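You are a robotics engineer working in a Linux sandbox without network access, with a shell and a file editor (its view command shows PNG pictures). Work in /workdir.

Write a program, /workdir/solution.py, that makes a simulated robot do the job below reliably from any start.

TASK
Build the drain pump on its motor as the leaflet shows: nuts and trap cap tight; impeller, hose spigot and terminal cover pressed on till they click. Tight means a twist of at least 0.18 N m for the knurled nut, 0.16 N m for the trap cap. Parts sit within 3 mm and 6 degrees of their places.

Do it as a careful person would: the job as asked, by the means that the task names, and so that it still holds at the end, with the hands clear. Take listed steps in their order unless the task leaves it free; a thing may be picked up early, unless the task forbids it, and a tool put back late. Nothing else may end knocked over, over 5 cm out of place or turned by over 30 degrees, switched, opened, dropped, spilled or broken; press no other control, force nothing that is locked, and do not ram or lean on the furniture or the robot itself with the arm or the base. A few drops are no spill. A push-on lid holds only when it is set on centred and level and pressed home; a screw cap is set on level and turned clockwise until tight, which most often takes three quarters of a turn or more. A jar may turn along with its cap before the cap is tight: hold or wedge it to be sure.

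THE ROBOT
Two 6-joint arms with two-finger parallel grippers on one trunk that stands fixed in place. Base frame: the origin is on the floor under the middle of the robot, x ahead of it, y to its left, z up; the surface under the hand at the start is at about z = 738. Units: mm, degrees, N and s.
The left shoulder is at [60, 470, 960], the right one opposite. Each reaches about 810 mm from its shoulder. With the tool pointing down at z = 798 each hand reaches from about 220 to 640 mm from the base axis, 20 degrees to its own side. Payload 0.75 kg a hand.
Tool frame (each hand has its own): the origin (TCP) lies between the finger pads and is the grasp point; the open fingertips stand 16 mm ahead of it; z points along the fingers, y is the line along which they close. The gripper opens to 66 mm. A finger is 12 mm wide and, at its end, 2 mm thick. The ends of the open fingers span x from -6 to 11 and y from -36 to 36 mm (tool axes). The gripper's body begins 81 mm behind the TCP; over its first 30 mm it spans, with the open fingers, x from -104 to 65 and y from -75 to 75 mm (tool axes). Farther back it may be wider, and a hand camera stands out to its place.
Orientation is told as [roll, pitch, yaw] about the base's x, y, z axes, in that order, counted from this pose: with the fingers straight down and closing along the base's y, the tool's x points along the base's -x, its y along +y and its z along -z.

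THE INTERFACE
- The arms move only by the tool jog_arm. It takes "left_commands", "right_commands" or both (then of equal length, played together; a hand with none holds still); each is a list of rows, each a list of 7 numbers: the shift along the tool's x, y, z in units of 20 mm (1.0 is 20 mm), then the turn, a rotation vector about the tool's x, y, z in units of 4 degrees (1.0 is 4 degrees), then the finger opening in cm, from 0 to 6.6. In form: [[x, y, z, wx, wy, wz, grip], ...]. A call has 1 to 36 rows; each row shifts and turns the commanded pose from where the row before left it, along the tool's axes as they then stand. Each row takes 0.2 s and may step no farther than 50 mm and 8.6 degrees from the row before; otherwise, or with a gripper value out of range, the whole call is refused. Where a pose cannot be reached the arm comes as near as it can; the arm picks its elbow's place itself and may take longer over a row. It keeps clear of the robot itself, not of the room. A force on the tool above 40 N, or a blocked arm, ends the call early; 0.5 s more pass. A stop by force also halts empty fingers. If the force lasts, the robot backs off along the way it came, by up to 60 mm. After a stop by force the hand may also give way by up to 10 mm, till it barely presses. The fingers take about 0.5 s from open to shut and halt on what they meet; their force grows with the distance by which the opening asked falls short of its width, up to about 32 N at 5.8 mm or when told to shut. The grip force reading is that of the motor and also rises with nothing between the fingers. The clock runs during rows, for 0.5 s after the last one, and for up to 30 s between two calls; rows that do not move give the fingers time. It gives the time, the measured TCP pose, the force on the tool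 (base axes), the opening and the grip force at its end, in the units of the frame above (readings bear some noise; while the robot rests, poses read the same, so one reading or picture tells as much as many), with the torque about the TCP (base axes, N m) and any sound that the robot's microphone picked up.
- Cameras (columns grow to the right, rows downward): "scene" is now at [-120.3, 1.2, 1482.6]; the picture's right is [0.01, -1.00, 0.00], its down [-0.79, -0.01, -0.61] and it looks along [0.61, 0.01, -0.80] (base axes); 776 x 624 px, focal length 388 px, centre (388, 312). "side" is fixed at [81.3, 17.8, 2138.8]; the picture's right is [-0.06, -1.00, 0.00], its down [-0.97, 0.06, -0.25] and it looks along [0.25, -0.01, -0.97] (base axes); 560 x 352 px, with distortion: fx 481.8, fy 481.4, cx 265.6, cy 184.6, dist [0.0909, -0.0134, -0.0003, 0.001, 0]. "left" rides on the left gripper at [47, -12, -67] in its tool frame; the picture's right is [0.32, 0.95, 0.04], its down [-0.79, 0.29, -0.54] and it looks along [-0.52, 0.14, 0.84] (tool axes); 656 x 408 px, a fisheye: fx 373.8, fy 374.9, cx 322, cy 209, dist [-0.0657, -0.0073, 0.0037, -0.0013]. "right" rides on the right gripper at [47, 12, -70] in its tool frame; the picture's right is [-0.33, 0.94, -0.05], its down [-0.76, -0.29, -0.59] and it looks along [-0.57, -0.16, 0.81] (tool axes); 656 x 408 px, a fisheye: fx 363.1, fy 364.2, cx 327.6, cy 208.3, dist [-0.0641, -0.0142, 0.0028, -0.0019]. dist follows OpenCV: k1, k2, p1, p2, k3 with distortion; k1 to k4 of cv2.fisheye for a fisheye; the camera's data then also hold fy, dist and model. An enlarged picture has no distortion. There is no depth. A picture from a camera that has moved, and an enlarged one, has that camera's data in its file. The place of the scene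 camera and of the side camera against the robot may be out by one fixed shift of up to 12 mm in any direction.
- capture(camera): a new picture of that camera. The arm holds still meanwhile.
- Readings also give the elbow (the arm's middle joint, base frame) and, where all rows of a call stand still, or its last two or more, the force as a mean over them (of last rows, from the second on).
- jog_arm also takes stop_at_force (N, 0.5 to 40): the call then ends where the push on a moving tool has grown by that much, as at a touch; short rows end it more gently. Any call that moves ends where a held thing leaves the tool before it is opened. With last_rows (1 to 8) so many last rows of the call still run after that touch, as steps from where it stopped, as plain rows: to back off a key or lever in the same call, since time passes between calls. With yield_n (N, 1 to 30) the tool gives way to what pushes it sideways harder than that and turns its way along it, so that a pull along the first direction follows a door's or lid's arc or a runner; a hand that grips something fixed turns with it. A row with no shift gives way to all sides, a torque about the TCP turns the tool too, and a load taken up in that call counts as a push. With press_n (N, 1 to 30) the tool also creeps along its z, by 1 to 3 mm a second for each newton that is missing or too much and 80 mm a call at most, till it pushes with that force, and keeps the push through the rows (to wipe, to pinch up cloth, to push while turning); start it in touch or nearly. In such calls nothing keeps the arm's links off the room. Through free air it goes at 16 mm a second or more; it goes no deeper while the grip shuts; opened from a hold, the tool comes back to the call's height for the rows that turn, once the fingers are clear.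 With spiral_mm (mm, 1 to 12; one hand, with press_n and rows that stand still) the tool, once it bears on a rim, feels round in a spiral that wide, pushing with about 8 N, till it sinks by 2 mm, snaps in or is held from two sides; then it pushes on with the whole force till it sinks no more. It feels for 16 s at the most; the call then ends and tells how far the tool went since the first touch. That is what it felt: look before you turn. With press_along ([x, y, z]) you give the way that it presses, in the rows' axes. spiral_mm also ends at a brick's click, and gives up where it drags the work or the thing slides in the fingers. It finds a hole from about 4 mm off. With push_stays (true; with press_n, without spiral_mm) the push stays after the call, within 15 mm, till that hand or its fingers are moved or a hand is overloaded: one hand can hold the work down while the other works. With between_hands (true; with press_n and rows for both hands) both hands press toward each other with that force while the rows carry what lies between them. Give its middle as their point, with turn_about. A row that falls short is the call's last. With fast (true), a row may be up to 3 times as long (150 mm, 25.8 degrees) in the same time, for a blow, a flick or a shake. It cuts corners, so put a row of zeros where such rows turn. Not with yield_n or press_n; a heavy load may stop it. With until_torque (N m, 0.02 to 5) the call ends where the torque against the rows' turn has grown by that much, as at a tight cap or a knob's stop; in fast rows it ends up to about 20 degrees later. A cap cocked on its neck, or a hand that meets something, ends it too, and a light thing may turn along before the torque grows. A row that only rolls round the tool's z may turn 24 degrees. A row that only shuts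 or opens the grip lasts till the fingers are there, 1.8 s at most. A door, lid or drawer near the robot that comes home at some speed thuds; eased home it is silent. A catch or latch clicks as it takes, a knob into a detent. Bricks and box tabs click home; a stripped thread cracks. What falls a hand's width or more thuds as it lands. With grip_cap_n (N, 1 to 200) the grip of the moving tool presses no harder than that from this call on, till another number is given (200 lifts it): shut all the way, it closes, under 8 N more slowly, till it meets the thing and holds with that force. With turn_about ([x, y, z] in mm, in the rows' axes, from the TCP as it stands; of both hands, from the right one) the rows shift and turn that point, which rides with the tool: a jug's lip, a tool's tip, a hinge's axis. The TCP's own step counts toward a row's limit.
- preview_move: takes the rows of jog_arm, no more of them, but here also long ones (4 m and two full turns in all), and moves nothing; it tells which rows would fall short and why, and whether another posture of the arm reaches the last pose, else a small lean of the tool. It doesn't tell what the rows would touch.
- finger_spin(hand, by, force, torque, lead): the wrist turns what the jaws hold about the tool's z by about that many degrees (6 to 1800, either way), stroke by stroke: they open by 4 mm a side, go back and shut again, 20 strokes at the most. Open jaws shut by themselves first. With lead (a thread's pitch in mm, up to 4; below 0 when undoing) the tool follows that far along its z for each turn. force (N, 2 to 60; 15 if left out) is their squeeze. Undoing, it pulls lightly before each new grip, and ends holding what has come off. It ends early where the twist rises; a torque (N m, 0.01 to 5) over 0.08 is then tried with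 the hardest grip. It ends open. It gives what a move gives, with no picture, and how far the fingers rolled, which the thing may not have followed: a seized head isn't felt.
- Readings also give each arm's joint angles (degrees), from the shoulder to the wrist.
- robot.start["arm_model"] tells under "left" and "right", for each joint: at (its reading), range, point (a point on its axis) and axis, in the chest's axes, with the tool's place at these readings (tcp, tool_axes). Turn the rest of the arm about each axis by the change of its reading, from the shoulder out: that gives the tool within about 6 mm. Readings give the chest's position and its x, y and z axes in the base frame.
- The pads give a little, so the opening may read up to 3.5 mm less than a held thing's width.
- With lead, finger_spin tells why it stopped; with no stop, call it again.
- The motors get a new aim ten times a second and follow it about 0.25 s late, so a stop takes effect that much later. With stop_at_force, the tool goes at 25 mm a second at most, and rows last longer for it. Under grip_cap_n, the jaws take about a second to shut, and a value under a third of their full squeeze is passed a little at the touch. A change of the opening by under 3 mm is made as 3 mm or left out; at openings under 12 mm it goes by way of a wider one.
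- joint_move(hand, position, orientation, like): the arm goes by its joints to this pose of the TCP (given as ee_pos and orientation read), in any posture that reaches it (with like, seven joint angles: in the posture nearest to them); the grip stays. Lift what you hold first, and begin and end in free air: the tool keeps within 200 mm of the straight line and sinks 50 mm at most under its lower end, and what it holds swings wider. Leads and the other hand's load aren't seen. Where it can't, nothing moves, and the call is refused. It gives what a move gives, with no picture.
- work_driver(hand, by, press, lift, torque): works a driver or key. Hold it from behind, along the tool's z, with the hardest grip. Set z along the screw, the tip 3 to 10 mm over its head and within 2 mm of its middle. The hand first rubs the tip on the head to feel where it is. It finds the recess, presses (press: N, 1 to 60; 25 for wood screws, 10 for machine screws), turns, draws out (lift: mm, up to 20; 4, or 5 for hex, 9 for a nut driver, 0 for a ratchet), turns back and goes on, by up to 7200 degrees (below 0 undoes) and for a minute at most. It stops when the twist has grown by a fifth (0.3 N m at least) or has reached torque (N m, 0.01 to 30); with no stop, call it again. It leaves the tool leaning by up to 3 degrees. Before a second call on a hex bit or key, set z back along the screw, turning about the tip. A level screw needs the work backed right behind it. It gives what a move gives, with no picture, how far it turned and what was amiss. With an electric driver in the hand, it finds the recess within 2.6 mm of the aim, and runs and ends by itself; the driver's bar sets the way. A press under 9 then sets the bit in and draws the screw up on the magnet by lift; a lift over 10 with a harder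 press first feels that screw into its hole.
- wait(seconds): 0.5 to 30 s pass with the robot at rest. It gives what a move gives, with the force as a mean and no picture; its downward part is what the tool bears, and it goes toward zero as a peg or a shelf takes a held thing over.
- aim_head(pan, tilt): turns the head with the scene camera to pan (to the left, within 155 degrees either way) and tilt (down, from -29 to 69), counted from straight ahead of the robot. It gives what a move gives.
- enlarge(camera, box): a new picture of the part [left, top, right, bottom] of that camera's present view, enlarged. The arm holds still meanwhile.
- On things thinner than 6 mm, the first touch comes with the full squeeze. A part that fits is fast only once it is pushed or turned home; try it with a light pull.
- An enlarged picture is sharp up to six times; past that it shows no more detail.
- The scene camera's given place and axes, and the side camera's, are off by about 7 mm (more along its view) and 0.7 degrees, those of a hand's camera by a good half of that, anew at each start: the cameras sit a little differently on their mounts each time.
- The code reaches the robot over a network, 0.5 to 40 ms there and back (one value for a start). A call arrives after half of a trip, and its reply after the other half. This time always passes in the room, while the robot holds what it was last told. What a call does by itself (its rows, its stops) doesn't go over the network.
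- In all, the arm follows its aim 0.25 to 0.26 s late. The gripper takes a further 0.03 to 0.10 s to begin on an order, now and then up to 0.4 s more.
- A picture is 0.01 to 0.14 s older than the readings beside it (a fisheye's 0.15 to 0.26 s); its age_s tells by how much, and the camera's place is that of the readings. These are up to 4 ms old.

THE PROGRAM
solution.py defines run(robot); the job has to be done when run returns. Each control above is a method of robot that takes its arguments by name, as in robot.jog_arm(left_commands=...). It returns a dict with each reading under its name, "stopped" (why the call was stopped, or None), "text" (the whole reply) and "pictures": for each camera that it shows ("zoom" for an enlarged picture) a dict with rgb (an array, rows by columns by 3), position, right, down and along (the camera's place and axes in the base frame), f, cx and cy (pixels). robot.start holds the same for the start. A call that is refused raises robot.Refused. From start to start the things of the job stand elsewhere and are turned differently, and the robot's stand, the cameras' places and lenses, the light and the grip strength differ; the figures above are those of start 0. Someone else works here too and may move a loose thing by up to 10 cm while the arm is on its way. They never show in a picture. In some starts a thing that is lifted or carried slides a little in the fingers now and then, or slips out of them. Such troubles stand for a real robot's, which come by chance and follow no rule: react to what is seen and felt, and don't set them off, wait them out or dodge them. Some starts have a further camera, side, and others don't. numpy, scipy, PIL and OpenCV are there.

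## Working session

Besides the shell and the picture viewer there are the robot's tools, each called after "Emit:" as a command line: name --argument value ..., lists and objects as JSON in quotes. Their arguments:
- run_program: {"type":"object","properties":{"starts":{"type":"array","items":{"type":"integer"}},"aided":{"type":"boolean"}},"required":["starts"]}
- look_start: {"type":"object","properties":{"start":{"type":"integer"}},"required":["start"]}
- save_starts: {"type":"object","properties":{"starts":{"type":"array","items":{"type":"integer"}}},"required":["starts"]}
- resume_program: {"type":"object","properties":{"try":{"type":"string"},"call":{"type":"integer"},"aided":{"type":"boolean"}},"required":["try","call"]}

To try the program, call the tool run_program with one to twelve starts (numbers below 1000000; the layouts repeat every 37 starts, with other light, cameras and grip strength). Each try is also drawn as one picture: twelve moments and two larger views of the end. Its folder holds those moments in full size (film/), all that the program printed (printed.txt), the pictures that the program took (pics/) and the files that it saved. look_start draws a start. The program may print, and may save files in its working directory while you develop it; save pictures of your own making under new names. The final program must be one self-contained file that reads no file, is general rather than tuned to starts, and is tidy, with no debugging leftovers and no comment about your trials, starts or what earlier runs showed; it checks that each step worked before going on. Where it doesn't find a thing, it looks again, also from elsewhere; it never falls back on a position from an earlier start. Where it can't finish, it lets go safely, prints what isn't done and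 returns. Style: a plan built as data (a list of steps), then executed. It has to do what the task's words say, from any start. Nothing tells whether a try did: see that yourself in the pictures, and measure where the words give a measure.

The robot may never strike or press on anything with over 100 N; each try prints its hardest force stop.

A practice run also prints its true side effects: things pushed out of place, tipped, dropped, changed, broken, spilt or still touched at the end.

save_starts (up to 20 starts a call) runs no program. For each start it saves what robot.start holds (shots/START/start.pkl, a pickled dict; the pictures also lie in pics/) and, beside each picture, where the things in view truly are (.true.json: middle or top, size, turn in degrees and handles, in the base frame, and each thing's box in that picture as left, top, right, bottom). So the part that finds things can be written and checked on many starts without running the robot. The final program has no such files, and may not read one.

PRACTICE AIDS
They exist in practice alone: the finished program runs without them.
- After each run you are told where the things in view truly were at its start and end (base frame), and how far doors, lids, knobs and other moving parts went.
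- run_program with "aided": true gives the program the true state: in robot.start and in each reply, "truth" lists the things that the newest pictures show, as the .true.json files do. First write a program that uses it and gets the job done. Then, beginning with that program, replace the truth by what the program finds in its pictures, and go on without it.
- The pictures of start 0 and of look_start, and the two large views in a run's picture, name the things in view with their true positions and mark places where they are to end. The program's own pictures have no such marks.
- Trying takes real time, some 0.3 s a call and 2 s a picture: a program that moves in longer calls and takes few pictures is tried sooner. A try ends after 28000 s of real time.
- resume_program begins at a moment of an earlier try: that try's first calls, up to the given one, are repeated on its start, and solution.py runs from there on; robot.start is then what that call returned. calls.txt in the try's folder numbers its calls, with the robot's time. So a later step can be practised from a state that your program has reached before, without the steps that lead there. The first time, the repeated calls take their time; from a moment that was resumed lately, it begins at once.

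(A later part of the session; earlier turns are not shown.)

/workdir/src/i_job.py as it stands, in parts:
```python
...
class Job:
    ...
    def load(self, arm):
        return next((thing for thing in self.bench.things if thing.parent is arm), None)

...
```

```bash
cd /workdir && sed -n 1,420p src/i_job.py
```

```text
# ---------------------------------------------------------------- the job

# Heights are those of the part's foot in the motor's frame. The part is lined up at `hover`, meets its
# mate at `entry`, is lowered by hand to `lowered` and is then brought to its seat by the finish.
# leans: the angles to the part's axis at which the hand may hold it; yaws: the turns about it, where
# not all will do (a finger has to pass between the impeller's blades).
Step = namedtuple("Step", "part mate site hover entry lowered seat leans finish torque pitch yaws", defaults=(None, 0, 0, None))
PLAN = [
    Step("magnet rotor", "motor", AXIS, 70, 54, 19, 17, (0, 15, 28), None),
    Step("shaft seal", "magnet rotor", AXIS, 92, 72, 56, 50.3, (0, 15), None),
    Step("impeller", "magnet rotor", AXIS, 97, 81, 72.5, 71, (0,), "click"),
    Step("gasket ring", "motor", AXIS, 106, 68, 57.5, 54, (0,), None, yaws=(0, 90, 180, 270)),
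    Step("housing", "motor", AXIS, 97, 79, 54.3, 54.3, (0, 15, 28, 40, 50), None),
    *[Step("knurled nut", "motor", stud, 133, 115, 108.3, 102.3, (0,), "screw", 0.18, 1.0) for stud in STUDS],
    Step("check valve", "housing", OUTLET, 124, 108, 95.5, 92.3, (0, 15, 28), None),
    Step("hose spigot", "housing", OUTLET, 128, 108, 94, 92.3, (0,), "click"),
    Step("coin strainer", "housing", AXIS, 146, 130, 103.3, 102.3, (0, 15, 28), None),
    Step("trap cap", "housing", AXIS, 150, 130, 124.3, 118.3, (0,), "screw", 0.16, 4.0),
    Step("terminal cover", "motor", TERMINALS, 76, 52, 47, 45.7, (0, 12, 20, -12, -20), "click"),
]
STROKE, TRIES, RING_GRIP = 160, 9, Grip(7.3, 58)


class Job:
    def __init__(self, robot):
        self.robot, self.belief = robot, Belief()
        self.bench = Bench(self.belief)
        self.arms = [Arm(robot, self.belief, side) for side in ("left", "right")]
        self.head, self.planner, self.motor = Head(robot, self.belief), Planner(self.bench, self.arms), self.bench.motor
        # origins: the poses of tool and part when each kind of part was last taken from the table
        self.parked, self.origins, self.twists = set(), {}, {}

    # ---- moving about

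    def load(self, arm):
        return next((thing for thing in self.bench.things if thing.parent is arm), None)

    def nearer(self, place):
        return min(self.arms, key=lambda arm: norm((place - arm.shoulder)[:2]))

    def park(self, arm):
        if arm not in self.parked:
            arm.follow(self.planner.way(arm, arm.parking, self.load(arm)))
            self.parked.add(arm)

    def travel(self, arm, target):
        for other in self.arms:
            if other is not arm or arm.adrift:
                self.park(other)
        if arm in self.parked:
            # A stop of either arm leaves the commanded pose unknown.
            arm.home()
            self.parked.remove(arm)
        arm.trim *= 0.4
        try:
            way = self.planner.way(arm, target, self.load(arm))
        except Trouble:
            # Tall things may bar the direct way.
            arm.follow(self.planner.way(arm, arm.parking, self.load(arm)))
            way = self.planner.way(arm, target, self.load(arm))
        arm.follow(way)

    def look_at(self, arm, thing, margin=14):
        model = thing.kind.model
        size = math.hypot(model.radius, model.height / 2) + margin
        return arm.look(thing.middle(), np.clip(math.atan(size / norm(thing.middle() - arm.camera()[:3, 3])) / DEG, 17, 33))

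    def calibrate(self, arm):
        """Learns the arm's errors from pictures of its fingers and of the motor."""
        for yaw, back, height, lean in ((0, 110, 210, 10), (-65, 90, 200, 10), (-140, 40, 210, 20), (0, 160, 190, 28), (65, 90, 230, 15), (140, 40, 210, 20)):
            place = self.motor.pose()[:3, 3]
            out = heading(place - arm.shoulder)
            axes = rot(-toward(out + 90 * DEG) * lean * DEG) @ rot(Z * (out + yaw * DEG)) @ FINGERS_DOWN
            self.travel(arm, arm.raised(pose(place - back * toward(out), axes), place[2] + height))
            if back == 110:
                self.see_fingers(arm)
            self.bench.see(arm, self.look_at(arm, self.motor), self.motor)

    def see_fingers(self, arm):
        view, fingers = arm.look(apply(arm.pose(), PINCH), 33), finger_edges(arm.width)
        view.free[:] = 1
        fit = view.find(fingers, inv(arm.mount()), spread_about(arm.mount(), 4, 0.3))
        log("fingers", fit.support, untwist(arm.mount() @ fit.pose))  # dev
        if fit.support > 0.6:
            self.belief.update(lambda: inv(arm.mount()), arm.keys[2:], fit, 150)

    # ---- looking for things

    def survey(self):
        for arm in self.arms:
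            self.park(arm)
        chart = take_stock(self.bench, self.head, self.head.look())
        self.bench.clutter, self.bench.ground = chart.clutter(), chart.ground()

    def look_down(self, place, height=210):
        """Takes stock with the nearer hand's camera from above this place."""
        arm, place = self.nearer(place), np.r_[place[:2], self.bench.top]
        self.travel(arm, arm.raised(pose(place, rot(Z * heading(place - arm.shoulder)) @ FINGERS_DOWN), place[2] + height))
        arm.grip(arm.WIDE)
        take_stock(self.bench, arm, arm.look(place, 33))

    def search(self, kinds):
        """Looks over the table with the hand cameras for as long as a thing of these kinds is missing."""
        for arm, kind in itertools.product(self.arms, kinds):
            if kind.model is GASKET and self.bench.missing(kind) and self.ring_clings(arm):
                self.wipe(arm, Thing(kind, self.bench))
        for place in [(300, 150), (300, -150), (540, -150), (540, 150), (500, 430), (290, 430), (290, -430), (500, -430)]:
            if any(map(self.bench.missing, kinds)):
                self.look_down(np.array([*place, 0]))
        if any(map(self.bench.missing, kinds)):
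            self.bench.forgotten.clear()
            self.search_shadow(kinds)

    def search_shadow(self, kinds):
        """Looks along the foot of the robot's stand, where things show by their edges more than by their colours."""
        charts = {}
        for y in (380, 130, -130, -380):
            arm = self.nearer(y * Y)
            axes = rot(Y * 30 * DEG) @ rot(-Z * arm.sign * 18 * DEG) @ FINGERS_DOWN
            self.travel(arm, pose((280, y, self.bench.top + 270), axes) @ pose(-arm.mount()[:3, 3]))
            arm.grip(arm.WIDE)
            charts[y] = take_stock(self.bench, arm, arm.look((215, y, self.bench.top), 33))
        for kind in filter(self.bench.missing, kinds):
            sightings = [found for y, chart in charts.items()
                         for found in chart.by_edges(kind, list(itertools.product((193, 215), range(y - 140, y + 141, 20))))]
            support, where = max(sightings, key=lambda found: found[0], default=(0, None))
            log("shadow", kind.name, [(round(s, 2), w[:2, 3].round(), round(tilt(w))) for s, w in sorted(sightings, key=lambda f: -f[0])[:5]])  # dev
            if support > 0.42:
                self.bench.things.append(Thing(kind, self.bench))
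                self.bench.rest(self.bench.things[-1], where, 3, 5)

    def confirm(self, kind):
        """Checks from near by on a thing that is hard to tell from the table."""
        for _ in range(3):
            found = [thing for thing in self.bench.things if thing.kind is kind]
            for thing in found:
                self.look_down(thing.middle())
            if all(thing in self.bench.things for thing in found):
                return
            self.survey()
            self.search([kind])

    # ---- taking and setting down

    def straddle(self, thing, hold, where):
        """Looks at a thing from just above and lowers the open fingers for a hold on the pose `where()`."""
        arm, kind, grasp = hold.arm, thing.kind, self.planner.grasp(hold)
        width = self.planner.width(kind, hold)
        log("take", kind.name, arm.side, hold.lean, hold.yaw, hold.grip[:])  # dev
        above = Z * max(28.0, thing.cloud()[:, 2].max() + 14 - apply(where() @ grasp, 16 * Z)[2]) + thing.loose * leeway(where() @ grasp)
        self.travel(arm, arm.raised(shifted(where() @ grasp, above + 8 * Z), 0))
        arm.grip(width + 30)
        view = self.look_at(arm, thing)
        for play, rock in ((1.5, 0), (4, 0), (1, 1.5)):
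            thing.loosen((play, play, rock), (rock, rock, 1.5 * play))
            if self.bench.see(arm, view, thing):
                break
        else:
            if thing.loose:
                self.bench.forget(thing)
            raise Trouble(f"the {kind.name} is not where it was")
        if kind.model is COVER and thing.loose:
            self.check_face(arm, view, thing)
        target = where() @ grasp
        near = apply(inv(target), self.bench.obstacles(thing))
        gaps = (12,) if kind.model is GASKET else (18, 12)
        arm.opening = next((min(width + gap, arm.WIDE) for gap in gaps if hand_room(near, width + gap) > 4), min(width + 8, arm.WIDE))
        arm.settle(shifted(target, above - 8 * Z), 1.0)
        if norm((arm.pose() - target)[:3, 3] - above + 8 * Z) > 8:
            raise Trouble(f"the hand does not get to the {kind.name}")
        arm.move(target, 6.0)
        log("  at", untwist(inv(target) @ arm.pose())[:3])  # dev
        arm.settle(target, 0.7 if kind.model is GASKET else 2.0)
        if kind.model is GASKET and tilt(thing.pose()) < 18:
            # The ring's wall rolls away under fingertips that are not right down on the ground.
            arm.press(3)
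            arm.relax()
            log("  down", untwist(inv(target) @ arm.pose())[:3])  # dev

    def check_face(self, arm, view, thing):
        """Tells from near by on which of its four long faces the cover lies."""
        axes = thing.pose()[:3, :3]
        self.bench.see_among(arm, view, thing, [self.planner.resting(thing, thing.middle()[:2], axes @ rot(X * roll * DEG)) for roll in YAWS[::6]])
        if thing.pose()[:3, 2] @ axes[:, 2] < 0.7:
            raise Trouble(f"the {thing.kind.name} lies on another face")

    def take(self, thing, hold, offset=np.eye(4)):
        arm, kind, width = hold.arm, thing.kind, self.planner.width(thing.kind, hold)
        arm.clicked = False
        self.straddle(thing, hold, lambda: thing.pose() @ offset)
        arm.grip(width - hold.grip.dent * self.bench.scale if hold.grip.dent else 0, kind.squeeze)
        for _ in range(4):
            log("  width", arm.width, width, arm.reply[arm.side + "_finger_force"])  # dev
            if not hold.grip.dent or arm.width < width - 1.1:
                break
            arm.grip(width + 6, kind.squeeze)
            arm.grip(width - hold.grip.dent * self.bench.scale, kind.squeeze)
        if abs(arm.width + hold.grip.dent + 1 - width) > 5:
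            raise Trouble(f"the fingers did not close on the {kind.name}")

    def pick(self, thing, hold, play=1.0):
        """Takes a part and lifts it; False if it had to be put down again."""
        arm, from_table = hold.arm, thing.loose
        self.planner.tried.append(thing.pose() @ self.planner.grasp(hold))
        self.take(thing, hold)
        if from_table:
            self.origins[thing.kind.name] = arm.pose(), thing.pose()
        held = inv(arm.pose()) @ thing.pose()
        held[1, 3] -= apply(held @ self.planner.grasp(hold), PINCH)[1]
        if hold.grip.dent:
            held = held @ upright((0, 0, 0), hold.yaw * DEG)
        thing.put(arm, arm.pose() @ held, (1.2, 0.5, 1.2), (1.5, 3, 1.5) if hold.lean >= 0 else (1, 0.5, 1.5))
        if hold.grip.aside:
            thing.loosen((3, 1.5, 4), 8)
        elif hold.grip.cant or thing.kind.model is COVER and hold.yaw % 90:
            thing.loosen(2, 6)
        elif thing.kind.model is IMPELLER:
            thing.loosen(0, 12 * np.abs(held[:3, 2]))
        arm.holding = arm.width
        if thing.kind.model is GASKET and from_table and not self.try_hold(arm, thing, play):
            return False
        arm.lift(25, 4.0)
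        return True

    def hangs_well(self, arm, thing, play=1.0):
        """Whether the ring has neither swivelled nor ridden up in the fingers, and droops but little."""
        tool, where = self.origins[thing.kind.name]
        moved = (inv(arm.pose()) @ thing.pose() - inv(tool) @ where)[:3, 3]
        log("  hangs", moved)  # dev
        return (np.abs(moved - 4.5 * Z) < play * np.array([3.0, 3.5, 3.5])).all()

    def try_hold(self, arm, thing, play):
        """Shakes the ring just over the table, and puts it down again unless it hangs well."""
        tool, where = self.origins[thing.kind.name]
        with contextlib.suppress(Trouble):
            arm.lift(18, 4.0)
            arm.shake(9)
            self.check_load(arm)
            # A wall that is pinched flat clings to the finger afterwards.
            if self.hangs_well(arm, thing, play) and arm.holding > 1.3:
                return True
        arm.move(shifted(tool, 7 * Z), 4.0)
        arm.grip(arm.width + 12)
        self.bench.rest(thing, where, 5, 4)
        arm.lift(15, 4.0)
        arm.shake()
        return False

    def ring_clings(self, arm):
        """Whether the ring has stayed on a fingertip."""
        self.park(arm)
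        arm.grip(14)
        tips = apply(inv(arm.mount()), list(itertools.product(range(8, 20, 2), range(-19, 20, 2), [14])))
        log("  red", arm.look(apply(arm.pose(), PINCH), 33).red(tips))  # dev
        return arm.look(apply(arm.pose(), PINCH), 33).red(tips) > 0.03

    def wipe(self, arm, ring):
        """Leans the hand both ways just over a free place, so that the table twists the ring off the finger."""
        self.bench.rest(ring, arm.parking, 0, 0)
        obstacles, ways = self.bench.obstacles(), []
        for spot in np.vstack(self.planner.spots(ring, obstacles)):
            where = pose((*spot, self.bench.top + 1.5))
            holds = self.planner.holds(ring.kind, where, ring.kind.waist, (30, -30), obstacles, YAWS[::2])
            pairs = [(hold, hold._replace(lean=-hold.lean)) for hold in holds if hold.arm is arm and hold._replace(lean=-hold.lean) in holds]
            ways += [(sum(map(holds.get, pair)), [where @ self.planner.grasp(hold) for hold in pair]) for pair in pairs]
        if not ways:
            raise Trouble("no room to wipe the ring off the finger")
        tools = min(ways, key=lambda way: way[0])[1]
        self.planner.tried += tools
        self.travel(arm, shifted(tools[0], 25 * Z))
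        for tool in tools:
            arm.move(shifted(tool, 25 * Z))
            arm.move(tool, 4.0)
            arm.lift(22, 6.0)
        self.bench.fallen.append(ring.kind)
        self.look_down(tools[0][:3, 3], 170)

    def check_load(self, arm, view=None):
        """Measures how the part sits in the fingers."""
        thing = self.load(arm)
        view = view or self.look_at(arm, thing, 8)
        # Seen along its axis, a part does not show how it has swivelled.
        aslant = norm(np.cross(unit(thing.middle() - arm.camera()[:3, 3]), thing.pose()[:3, 2])) > 0.37
        for play in (1, 4):
            thing.loosen(play * np.array([0.8, 0.2, 0.8]), play * np.array([0.5, 2, 0.5]) * (aslant or play > 1 or thing.kind.model is GASKET))
            if self.bench.see(arm, view, thing):
                log("  held", (inv(arm.pose()) @ thing.pose())[:3, 3], (inv(arm.pose()) @ thing.pose())[:3, 2] / DEG)  # dev
                return
        raise Trouble(f"the {thing.kind.name} is not in the hand as it was")

    def tool_for(self, arm, goal, near):
        """The tool pose, close to `near`, that brings the held part to the goal."""
        thing = self.load(arm)
        held = inv(arm.pose()) @ thing.pose()
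        if thing.kind.model is GASKET:
            # However it hangs, the ring swings level about the fingertips when it is let go.
            level = turned(near @ held, turn_between((near @ held)[:3, 2], goal[:3, 2]), apply(near, 16 * Z))
            return shifted(near, (goal - level)[:3, 3])
        r = (inv(goal) @ near @ held)[:3, :3]
        spin = math.atan2(r[1, 0] - r[0, 1], r[0, 0] + r[1, 1])
        if thing.kind.period:
            spin -= wrap(spin, thing.kind.period * DEG)
        tool = goal @ upright((0, 0, 0), spin) @ inv(held)
        q = arm.joints_for(shifted(tool, 15 * Z))
        if q is None or hand_room(apply(inv(forward(q, arm.shoulder)), STAND + 15 * Z), arm.WIDE) < 7:
            return shifted(near, (goal - near @ held)[:3, 3])
        return tool

    def hop(self, thing, remaining, keep_out=None):
        """Moves a part to a better place on the table."""
        for _ in range(TRIES):
            pick, goal, place = self.planner.first_hop(thing, remaining, keep_out)
            log("hop", thing.kind.name, thing.middle(), goal[:3, 3], goal[:3, 2], place[1:])  # dev
            if self.pick(thing, pick, 1.7):
                break
        else:
            raise Trouble(f"the {thing.kind.name} does not hang well")
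        arm, near = pick.arm, goal @ self.planner.grasp(place)
        goal = goal @ upright((0, 0, 0), (place.yaw - pick.yaw) * DEG)
        self.travel(arm, arm.raised(shifted(near, 66 * Z), 0))
        if Chart(self.bench, arm.look(goal[:3, 3], 33), arm.camera()).taken(thing.cloud(goal)):
            self.planner.tried.append(near)
            raise Trouble(f"something lies where the {thing.kind.name} was to go")
        arm.move(shifted(near, 22 * Z))
        self.check_load(arm)
        target = self.tool_for(arm, goal, near)
        arm.settle(shifted(target, 7 * Z), 1.5)
        arm.move(shifted(target, (2 if thing.kind.model is GASKET else -1.5) * Z), 2.5)
        where = thing.pose()
        where = turned(where, turn_between(where[:3, 2], goal[:3, 2]), thing.middle())
        arm.relax()
        arm.grip(arm.width + 16)
        self.bench.rest(thing, shifted(where, Z * (goal[2, 3] - where[2, 3])), 2.5, 4)
        arm.lift(thing.cloud()[:, 2].max() - arm.pose()[2, 3] + 30)
        if thing.kind.model is GASKET:
            arm.shake()
            if tilt(goal) > 20:
                self.look_down(thing.middle(), 170)

    # ---- arranging the bench

    def draw(self, pull):
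        """Pulls the motor by its post straight toward the shoulder, the only way in which the arm is stiff."""
        arm, goal = pull.hold.arm, pull.stage
        self.take(self.motor, pull.hold, pull.post)
        foot, start = (self.motor.pose() @ pull.post)[:3, 3], apply(arm.pose(), PINCH)
        way = unit((arm.shoulder - foot) * (1, 1, 0))
        try:
            arm.move(shifted(arm.pose(), way * norm((goal @ pull.post)[:3, 3] - foot)), 5.0, 4 * way)
        except Trouble as trouble:
            print(f"The pull ended early: {trouble}.")
        log("  pulled", apply(arm.pose(), PINCH) - start, (goal @ pull.post)[:3, 3] - foot, arm.reply[arm.side + "_wrist_force"], arm.width, heading(goal[:, 0]) / DEG, heading(self.motor.pose()[:, 0]) / DEG)  # dev
        arm.relax()
        arm.grip(arm.width + 16)
        self.bench.rest(self.motor, shifted(goal, (foot + apply(arm.pose(), PINCH) - start - (goal @ pull.post)[:3, 3]) * (1, 1, 0)), 7, 6)
        arm.lift(75)
        self.survey()
        log("  motor", self.motor.pose()[:3, 3], heading(self.motor.pose()[:, 0]) / DEG)  # dev

    def bring_near(self, steps):
        """Draws the motor within reach for these steps, after moving aside the parts that lie in its way."""
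        sites = [step.site for step in steps]
        for _ in range(12):
            if self.planner.shortfall(self.motor.pose(), sites) <= 0:
                return
            pull = self.planner.pull(sites)
            if pull.in_the_way:
                self.set_aside(min(pull.in_the_way, key=lambda thing: norm(thing.middle() - pull.hold.arm.shoulder)), pull.goal, pull.swept)
            else:
                self.draw(pull)
        raise Trouble("the motor does not come within reach")

    def set_aside(self, thing, motor_pose, swept=()):
        """Moves a part well clear of where the pump is built, if possible within the nearer hand's upright reach."""
        shoulder = self.nearer(motor_pose[:3, 3]).shoulder
        ring = [motor_pose[:3, 3] + radius * toward(angle) for radius in (90, 135) for angle in np.arange(0, 6.3, 0.15)]
        self.hop(thing, lambda where: 12 * (norm((where[:3, 3] - shoulder)[:2]) > UPRIGHT_REACH), np.array([*ring, *swept]))

    def clear_stand(self):
        """Brings out the parts at the foot of the robot's stand while a hand has room to lean in."""
        for thing in [thing for thing in self.bench.things if thing.loose and thing.kind.waist and thing.middle()[0] < 212]:
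            if self.planner.carry_holds(thing.kind, thing.pose(), self.bench.obstacles(thing)):
                self.set_aside(thing, self.motor.pose())

    def make_room(self, steps):
        """Moves the parts that the growing pump would shield from the hands."""
        pump, shielded = [], []
        for step in steps:
            kind = KINDS[step.part]
            for thing in self.bench.things:
                if thing.kind is kind and thing.loose and pump and norm(thing.middle() - self.motor.middle()) < 230:
                    holds = self.planner.holds(kind, thing.pose(), kind.waist, CARRY_LEANS, np.vstack([self.bench.obstacles(thing), *pump]))
                    if min(holds.values(), default=math.inf) > 7:
                        shielded.append(thing)
            if step.seat + kind.model.height > MOTOR.height:
                pump.append(apply(self.seat(step), kind.model.cloud * self.bench.scale))
        for thing in dict.fromkeys(shielded):
            self.set_aside(thing, self.motor.pose())

    # ---- fetching a part for its seat

    def seat_holds(self, step, grip=None):
        kind = KINDS[step.part]
        seat = self.seat(step)
        obstacles = self.bench.obstacles(*[thing for thing in self.bench.things if not thing.step and thing is not self.motor])
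        obstacles = obstacles[(np.hypot(*(obstacles - seat[:3, 3])[:, :2].T) > 34) & (obstacles[:, 2] > seat[2, 3] + kind.pinch.height)]
        holds = self.planner.holds(kind, seat, grip or kind.pinch, step.leans, obstacles, step.yaws)
        # Where the hand leans back, the part hides its seat from the camera.
        return {hold: effort + 3 * (hold.lean < 0) for hold, effort in holds.items()}

    def fitted(self, name):
        return next((thing for thing in self.bench.things if thing.kind.name == name and thing.step), None)

    def seat(self, step, height=None):
        """The pose of the part's foot on its way in, in line with its mate."""
        scale, site, mate = self.bench.scale, np.array([*step.site, 0.0]), self.fitted(step.mate)
        if mate:
            site = apply(inv(self.motor.pose()) @ mate.pose(), scale * (site + Z * (step.entry - mate.step.seat))) / scale
```

```bash
cd /workdir && sed -n 420,830p src/i_job.py
```

```text
            site = apply(inv(self.motor.pose()) @ mate.pose(), scale * (site + Z * (step.entry - mate.step.seat))) / scale
        return self.motor.pose() @ pose(scale * np.r_[site[:2], step.seat if height is None else height])

    def fetch(self, step):
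        """Takes a part for this step in a hold that suits its seat. Gives that hold."""
        kind, goals = KINDS[step.part], self.seat_holds(step)
        if not goals:
            raise Trouble(f"the seat of the {kind.name} is out of reach")

        def ways(thing, where):
            picks = self.planner.holds(kind, where, kind.pinch._replace(cant=0), {hold.lean for hold in goals}, self.bench.obstacles(thing))
            return self.planner.matches({hold: effort for hold, effort in picks.items() if effort < 9}, goals, kind.period)

        for _ in range(9):
            loose = [thing for thing in self.bench.things if thing.kind is kind and thing.parent is self.bench]
            if not loose:
                raise Trouble(f"no {kind.name} in sight")
            direct = [(*way, thing) for thing in loose for way in ways(thing, thing.pose())]
            if direct:
                _, pick, place, thing = min(direct, key=lambda way: way[0])
                if self.pick(thing, pick):
                    return place
            else:
                thing = min(loose, key=lambda thing: min(norm(thing.middle() - hold.arm.shoulder) for hold in goals))
                self.hop(thing, lambda where: min([math.inf] + [way[0] for way in ways(thing, where)]))
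        raise Trouble(f"the {kind.name} could not be taken")

    # ---- fitting

    def see_pump(self, arm, view):
        housing = self.fitted("housing")
        if housing:
            housing.loosen((0.4, 0.4, 0.1), (0.1, 0.1, 0.4))
        # The housing hardly shows how it is turned, so it stands in for the motor only where it hides it.
        hidden = housing and self.bench.match(arm, view, self.motor, False).count < 70
        # At the table's edge the motor may rock.
        for play, rock in ((0.7, 0), (5, 0), (1, 1.5)):
            self.motor.loosen((play, play, rock), (rock, rock, 0.6 * play))
            if self.bench.see(arm, view, housing if hidden else self.motor):
                if housing and not hidden:
                    self.bench.see(arm, view, housing)
                return
        raise Trouble("the motor is not where it was")

    def gap(self, step, thing):
        """Where a part's foot is against its seat."""
        return apply(inv(self.seat(step)), thing.pose()[:3, 3])

    def line_up(self, step, hold, height, within, aside):
        """Looks at the held part and at the pump, and brings the part in line at this height."""
        arm = hold.arm
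        view = arm.look(self.seat(step, step.entry)[:3, 3], 33)
        self.check_load(arm, view)
        if self.load(arm).kind.model is GASKET and height == step.hover and not self.hangs_well(arm, self.load(arm), 1.25):
            raise Trouble(f"the {step.part} has slipped in the fingers")
        self.see_pump(arm, view)
        target = self.tool_for(arm, self.seat(step, height) @ pose(aside), self.seat(step) @ self.planner.grasp(hold))
        if arm.pose()[2, 3] > target[2, 3] + 10:
            arm.move(target, 5.0)
        arm.settle(target, within, (inv(arm.pose()) @ self.load(arm).pose())[:3, 3])

    def lower(self, step, arm, aside):
        """Lowers the held part with a light push; False if it catches on its mate."""
        thing = self.load(arm)
        target = self.tool_for(arm, self.seat(step, step.lowered) @ pose(aside), arm.pose())
        if thing.kind.model is GASKET:
            # The ring stays down in any case: on the way back up it could catch under the impeller.
            with contextlib.suppress(Trouble):
                arm.move(target, 2.0)
            log("  lowered", self.gap(step, thing), (arm.pose() - target)[2, 3])  # dev
            return True
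        arm.move(target, 2.0)
        for push in (3, 6, 0):
            short = (apply(arm.pose(), PINCH) - apply(target, PINCH))[2] / self.bench.scale
            log("  lowered", self.gap(step, thing), short)  # dev
            if short < 1.5 or not push:
                return arm.clicked or short < 0.5 * min(step.entry - step.lowered, 10) + 0.55 * step.pitch
            arm.press(push)

    def insert(self, step, hold):
        """Brings the held part onto its mate. After a miss it aims a little to the other side."""
        arm, aside = hold.arm, np.zeros(3)
        self.travel(arm, arm.raised(self.seat(step, step.hover + 6) @ self.planner.grasp(hold), 0))
        self.line_up(step, hold, step.hover, 1.2, aside)
        for _ in range(9):
            self.line_up(step, hold, step.entry + 4, 0.6, aside)
            if self.lower(step, arm, aside):
                return
            aside = np.clip(aside - (0.5, 0.5, 0) * self.gap(step, self.load(arm)), -1.5, 1.5)
            # The part may still slip in and click, and would then lift the pump with it.
            arm.relax()
            if not arm.clicked:
                arm.move(self.tool_for(arm, self.seat(step, step.entry + 8), arm.pose()), 3.0)
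            if arm.clicked:
                return
        raise Trouble(f"the {step.part} does not go in")

    def click(self, step, hold, thing):
        """Presses harder and harder until the part is heard to snap, unless the hand sinks past the seat."""
        arm = hold.arm
        lowest = arm.pose()[2, 3] - self.gap(step, thing)[2] - 5
        with contextlib.suppress(Trouble):
            for push in range(4, 31, 2):
                if not arm.clicked and arm.pose()[2, 3] > lowest:
                    arm.press(push)
                    log("  push", push, apply(inv(self.seat(step)) @ arm.pose(), PINCH), arm.reply[arm.side + "_wrist_force"], arm.pose()[2, 3] - lowest)  # dev
        if arm.clicked:
            return self.note_click(thing)
        if arm.pose()[2, 3] > lowest:
            self.leave(step, thing)
        raise Trouble(f"the {step.part} does not click")

    def note_click(self, thing):
        """Notes that a part which is made to click is now fast on the pump."""
        for step in PLAN:
            if (step.part, step.finish) == (thing.kind.name, "click"):
                self.leave(step, thing)
                thing.step = step

    def screw(self, step, hold, thing):
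        """Runs the part down stroke by stroke, then turns it in small steps until the wrist feels it tight."""
        thing.put(self.motor, self.seat(step) @ pose(Z * self.gap(step, thing)[2]), (0.6, 0.6, 1.5), (1.5, 1.5, 0.1))
        arm, idle = hold.arm, []
        for stroke in range(12):
            if stroke or arm.aim[5] > 100 * DEG or tilt(arm.pose()) < 174:
                self.regrip(step, arm, thing)
            arm.press(2)
            free = min(360 * (self.gap(step, thing)[2] - 1.3) / step.pitch, STROKE - arm.aim[5] / DEG)
            if free > 20 and thing.kind.model is NUT:
                arm.roll(free)
                idle.append(arm.torque())
            firm = []
            while arm.aim[5] < (STROKE - 4) * DEG and len(firm) < 14:
                arm.roll(min(3.5 if firm else 14, STROKE - arm.aim[5] / DEG))
                twist_now = arm.torque() - np.median(idle + [0.04, 0.04])
                firm = firm + [twist_now] if twist_now > 0.055 else []
                idle += [] if firm else [arm.torque()]
                if firm: log("  twist", arm.q[5] / DEG, twist_now, apply(inv(self.seat(step)) @ arm.pose(), PINCH))  # dev
                if len(firm) > 1 and np.mean(firm[-2:]) > step.torque + 0.075:
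                    self.twists[step] = np.mean(firm[-2:])
                    return
        raise Trouble(f"the {step.part} does not get tight")

    def regrip(self, step, arm, thing):
        """Opens the fingers, winds the wrist back and takes the part again, in line with its thread."""
        arm.relax()
        arm.grip(arm.width + 8)
        thing.loosen((0.2, 0.2, 1.5 * step.pitch), (0.5, 0.5, 0))
        for within in (2.5, 1.4):
            view = self.look_at(arm, thing, 45)
            self.see_pump(arm, view)
            if not self.bench.see(arm, view, thing):
                raise Trouble(f"the {step.part} is not on its thread")
            tool = turned(arm.pose(), turn_between(arm.pose()[:3, 2], -Z), apply(arm.pose(), PINCH))
            miss = apply(self.seat(step), Z * (self.gap(step, thing)[2] + thing.kind.pinch.height)) - apply(tool, PINCH)
            log("  regrip", self.gap(step, thing), thing.pose()[:2, 2] / DEG, miss)  # dev
            if norm(miss * (1, 1, 0.55)) > within:
                arm.move(shifted(tool, miss + 3 * Z))
                arm.settle(shifted(tool, miss), 1.0)
            if within > 2:
                arm.roll(-STROKE - arm.aim[5] / DEG)
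        arm.grip(0)
        if abs(arm.width + 1 - thing.kind.pinch.width * self.bench.scale) > 3:
            raise Trouble(f"the fingers did not close on the {step.part}")

    def leave(self, step, thing):
        """Notes that the part now rides on the motor, about on its seat."""
        play = 2.5 if thing.kind.pinch.dent else 1.0
        thing.put(self.motor, self.seat(step) @ upright((0, 0, 0), self.spin(thing)), (play, play, 3), 2)

    def spin(self, thing):
        return heading((inv(self.motor.pose()) @ thing.pose())[:3, 0])

    def let_go(self, step, arm, thing):
        self.leave(step, thing)
        if thing.kind.model is GASKET and arm.width < 6:
            # The hand gives way outward, or the finger inside the ring would rub on the impeller and lift it.
            out = toward(heading((arm.pose() - thing.pose())[:, 3]))
            arm.grip(arm.width + 5.5)
            arm.opening = 12.5
            arm.move(shifted(arm.pose(), 2.5 * out + 4 * Z), 1.2)
            arm.move(arm.raised(shifted(arm.pose(), 10 * out + 32 * Z), 0), 4.0)
        else:
            arm.relax()
            arm.grip(arm.width + 13)
            arm.lift(self.bench.scale * (thing.kind.model.height - thing.kind.pinch.height) + 32, 5.0)

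    def inspect(self, step, arm, thing, fresh=False):
        """Looks at the part from two sides, or from up to four if the hand comes to it afresh. True if it sits on its seat."""
        seen, intact, ring = [], [], thing.kind.model is GASKET
        for yaw in (-40, 50, 125, -115) if fresh else (-40, 50):
            if fresh or seen:
                out = heading(thing.middle() - arm.shoulder) + yaw * DEG * (1 if fresh else np.sign(-arm.q[5]))
                self.travel(arm, arm.raised(pose(thing.middle() - 55 * toward(out), rot(Z * out) @ FINGERS_DOWN), self.crest() + 32))
            arm.grip(arm.WIDE)
            view = self.look_at(arm, thing, 45)
            self.see_pump(arm, view)
            intact.append(not ring or self.stays(arm, view, self.fitted("impeller")))
            seen.append(self.bench.see(arm, view, thing, 0.5 if ring else 0.33)
                        or self.bench.see_among(arm, view, thing, self.mishaps(step, thing) + (self.stray_rings(arm, view) if ring and fresh else [])))
            log("  seated", seen[-1], self.gap(step, thing), tilt(thing.pose()))  # dev
            if sum(seen) > 1 or ring and not (fresh or any(seen)) and self.ring_clings(arm):
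                break
        if not any(intact):
            raise Trouble("the rotor has come out")
        if not any(seen):
            self.lose(thing)
        gap = self.gap(step, thing)
        return norm(gap[:2]) < (1.9 if ring else 4) and abs(gap[2]) < 2.5 and tilt(thing.pose()) < 5.5

    def stays(self, arm, view, thing):
        """Whether a fitted part that is free to turn still shows on its seat."""
        seat = self.seat(thing.step)
        return (self.bench.see_among(arm, view, thing, [seat @ upright((0, 0, 0), yaw * DEG) for yaw in range(0, thing.kind.period, 15)])
                and norm(self.gap(thing.step, thing)) < 5)

    def mishaps(self, step, thing):
        """The poses in which a part may have come to rest: on its seat, stuck above it, or propped up at one side."""
        seat, radius = self.seat(step) @ upright((0, 0, 0), self.spin(thing)), thing.kind.model.radius * self.bench.scale
        stuck = [shifted(seat, Z * height) for height in np.arange(0, step.hover - step.seat - 15, 7)]
        return stuck + [turned(seat, toward((yaw - 90) * DEG) * tip * DEG, seat[:3, 3] - radius * toward(yaw * DEG)) for tip in (15, 30) for yaw in YAWS[::3]]

    def stray_rings(self, arm, view):
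        """Poses anywhere on the motor in which the ring would lie on the red in this picture."""
        frame = inv(arm.camera()) @ self.motor.pose()
        circle = 27 * self.bench.scale * np.array([toward(angle * DEG) for angle in range(0, 360, 10)])
        rays = view.reddest(apply(frame, self.bench.scale * COIL))
        found = [meeting(circle, inv(frame), rays, (-95, -115, 10), (95, 95, 110), seed) for seed in range(12)]
        log("  strays", [(where[:3, 3].round(), round(tilt(where)), round(view.red(apply(frame @ where, circle)), 2)) for where in found])  # dev
        return [self.motor.pose() @ where @ pose(-4 * Z) for where in found if view.red(apply(frame @ where, circle)) > 0.6]

    def lose(self, thing):
        """Looks on the table for a part that does not show on the pump."""
        self.bench.things.remove(thing)
        self.bench.fallen.append(thing.kind)
        self.survey()
        self.search([thing.kind])
        if self.bench.missing(thing.kind):
            self.bench.things.append(thing)
        raise Trouble(f"the {thing.kind.name} does not show on its seat")

    def crest(self):
        return max(thing.cloud()[:, 2].max() for thing in self.bench.things if self.motor in (thing, thing.parent))

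    def mend(self, step, thing):
        """Has another go at a part that is on its mate but not home. Gives the hold."""
        kind = thing.kind
        holds = self.seat_holds(step, RING_GRIP if kind.model is GASKET else None)
        hold = min(holds, key=holds.get)
        arm, own = hold.arm, hold._replace(yaw=hold.yaw - (self.spin(thing) - wrap(self.spin(thing), (kind.period or 1) * DEG)) / DEG)
        log("mend", step.part, self.gap(step, thing), hold.yaw)  # dev
        if kind.model is GASKET:
            with contextlib.suppress(Slip):
                self.slide_ring(step, hold, thing)
        elif kind.model is SEAL:
            self.straddle(thing, own._replace(grip=Grip(kind.model.height + 9, 2)), thing.pose)
            arm.press(3)
            # A seal that is propped on the rim of its bore is rubbed toward its low side.
            arm.move(shifted(arm.pose(), 2.5 * toward(heading(thing.pose()[:, 2]))), 1.0, -4 * Z)
            arm.press(6)
        elif step.finish:
            self.take(thing, own)
            getattr(self, step.finish)(step, hold, thing)
        else:
            self.pick(thing, own)
            self.insert(step, hold)
        return hold

    def slide_ring(self, step, hold, thing):
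        """Takes a ring that is perched on its collar from outside, and slides it until it drops on."""
        def gap():
            return (thing.pose() - self.seat(step))[:3, 3] * (1, 1, 0)

        arm, grasp = hold.arm, self.planner.grasp(hold)
        across = min(abs(gap() @ (self.seat(step) @ grasp)[:3, 0]) / 6, 1)
        # Taken a little beyond its middle, the ring can only slip toward its seat.
        self.straddle(thing, hold, lambda: shifted(self.seat(step), gap() + 2.5 * across * unit(gap())))
        # Across the line of closing it has to be lifted, or its dented sides would jam on the collar.
        arm.grip(self.planner.width(thing.kind, hold) - 5 - 3 * across, thing.kind.squeeze)
        arm.lift(4 * across, 1.5)
        goal = target = shifted(self.seat(step) @ grasp, (1.5 + 2.5 * across) * Z - 0.6 * unit(gap()))
        for _ in range(3):
            arm.move(target, 1.5)
            target = shifted(target, 0.6 * (apply(goal, PINCH) - apply(arm.pose(), PINCH)))
            log("  slid", apply(inv(self.seat(step)) @ arm.pose(), PINCH) - apply(inv(self.seat(step)) @ goal, PINCH))  # dev

    def fit(self, step):
        """Carries out one step, going on with a part that an earlier attempt left on its mate."""
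        if any(thing.step == step for thing in self.bench.things):
            return
        if not self.seat_holds(step):
            self.bring_near(PLAN[PLAN.index(step):])
        kind = KINDS[step.part]
        self.search([kind])
        if self.bench.missing(kind) and kind in self.bench.fallen:
            # What has slipped from the fingers may have dropped onto its mate.
            self.bench.things.append(Thing(kind, self.bench))
            self.bench.things[-1].put(self.motor, self.seat(step), (1.5, 1.5, 3), 2)
        thing = next((thing for thing in self.bench.things if thing.parent is self.motor and not thing.step), None)
        if thing:
            self.inspect(step, self.nearer(thing.middle()), thing, fresh=True)
        for _ in range(3):
            if thing and (tilt(thing.pose()) > 18 or norm(self.gap(step, thing)[:2]) > 14):
                self.set_aside(thing, self.motor.pose())
                thing = None
            if thing:
                hold = self.mend(step, thing)
            else:
                hold = self.fetch(step)
                thing = self.load(hold.arm)
                self.insert(step, hold)
                if step.finish:
                    getattr(self, step.finish)(step, hold, thing)
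            self.let_go(step, hold.arm, thing)
            good = self.inspect(step, hold.arm, thing) or step.finish == "click"
            truth_report(self, step)  # dev
            if good:
                thing.step = step
                return
        raise Trouble(f"the {step.part} is not on its seat")

    # ---- getting going, and going on after trouble

    def prepare(self):
        for arm in self.arms:
            arm.home()
            self.parked.add(arm)
        self.survey()
        for arm in self.arms:
            self.calibrate(arm)
        self.search(KINDS.values())
        self.confirm(KINDS["rotor block"])

    def arrange(self):
        self.clear_stand()
        self.bring_near(PLAN)
        self.make_room(PLAN)

    def stand_down(self):
        """Puts back what is still held, and parks both hands. Gives the places where they were."""
        places = []
        for arm in [arm for arm in self.arms if arm not in self.parked]:
            places.append(arm.pose()[:3, 3])
            arm.relax()
            if arm.clicked and self.load(arm):
                self.note_click(self.load(arm))
            thing = self.load(arm)
            if thing and arm.width > arm.holding - 3.5:
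                tool, where = self.origins[thing.kind.name]
                arm.lift(50, 5.0)
                self.travel(arm, shifted(tool, 20 * Z + leeway(tool)))
                # Rubber cannot be felt in the fingers, so they keep above a ring that may have stayed behind.
                arm.move(shifted(tool, 10 * Z * (thing.kind.model in RUBBER)), 2.5)
                arm.relax()
                self.bench.rest(thing, where, 3, 4)
            elif thing:
                self.bench.things.remove(thing)
            if thing:
                self.bench.fallen.append(thing.kind)
            if arm.opening < arm.width + 3:
                arm.grip(arm.width + 12)
            arm.lift(50, 6.0)
            if 0 < arm.holding < 5:
                arm.shake()
            self.park(arm)
        return places

    def attempt(self, action, *arguments):
        """Does something; after trouble it parks, looks where everything is, and tries again."""
        self.planner.tried.clear()
        self.bench.forgotten.clear()
        for failures in range(TRIES):
            try:
                if failures and action != self.stand_down:
                    places = self.stand_down()
                    self.survey()
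                    for place in places:
                        self.look_down(place, 170)
                return action(*arguments)
            except (Trouble, self.robot.Refused, ValueError) as trouble:
                print(f"Trouble: {trouble}.")
                log("TROUBLE", trouble if isinstance(trouble, Trouble) else traceback.format_exc(limit=-3)); truth_moves(self)  # dev
        raise Trouble("too many attempts have failed")

    def work(self, plan):
        """Executes the plan. Gives the steps that are not done."""
        left = list(plan)
        try:
            self.attempt(self.prepare)
            checkpoint(self, "p")  # dev
            with contextlib.suppress(Trouble):
                self.attempt(self.arrange)
            while left:
                checkpoint(self, len(plan) - len(left))  # dev
                self.attempt(self.fit, left[0])
                left.pop(0)
        except Trouble as trouble:
            print(f"Giving up: {trouble}.")
        with contextlib.suppress(Trouble):
            self.attempt(self.stand_down)
        return left


def run(robot):
    job = Job(robot)
    left = job.work(PLAN)
    print("Tightened: " + (", ".join(f"{step.part} {twist:.2f} N m" for step, twist in job.twists.items()) or "nothing"))
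    print("Not fitted: " + ", ".join(step.part for step in left) if left else "The pump is built.")
```

```bash
cd /workdir && sed -n 118,150p runs/104_start32/calls.txt | cut -c1-200; for n in 126 133 137 144; do python -c "
import json;d=json.load(open('runs/104_start32/pics/${n}_zoom.json'));print($n,{k:d[k] for k in d if k in ('position','along','f')})"; done
```

```text
118 205.2 s jog_arm
119 206.1 s jog_arm
120 207.1 s wait
121 207.1 s enlarge
122 211.7 s jog_arm
123 212.7 s aim_head
124 213.7 s wait
125 213.7 s capture
126 213.8 s enlarge
127 213.8 s enlarge
128 213.8 s enlarge
129 213.8 s enlarge
130 213.9 s enlarge
131 213.9 s enlarge
132 221.7 s joint_move
133 226.7 s jog_arm
134 227.6 s jog_arm
135 228.7 s wait
136 228.7 s enlarge
137 233.5 s jog_arm
138 234.5 s aim_head
139 235.5 s wait
140 235.6 s capture
141 235.6 s enlarge
142 235.6 s enlarge
143 235.6 s enlarge
144 235.7 s enlarge
145 235.7 s enlarge
146 235.7 s enlarge
147 243.7 s joint_move
148 247.0 s jog_arm
149 247.9 s jog_arm
150 248.9 s wait
126 {'position': [281.2, 127.8, 1012.5], 'along': [0.0616, 0.0112, -0.9981], 'f': 454.1}
133 {'position': [278.9, -128.0, 1007.2], 'along': [0.196, -0.0035, -0.9805], 'f': 447.7}
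137 {'position': [283.9, -382.3, 1007.8], 'along': [0.1763, -0.0198, -0.9841], 'f': 445.2}
144 {'position': [206.1, 268.7, 1022.9], 'along': [0.4766, -0.2696, -0.8367], 'f': 442.1}
```

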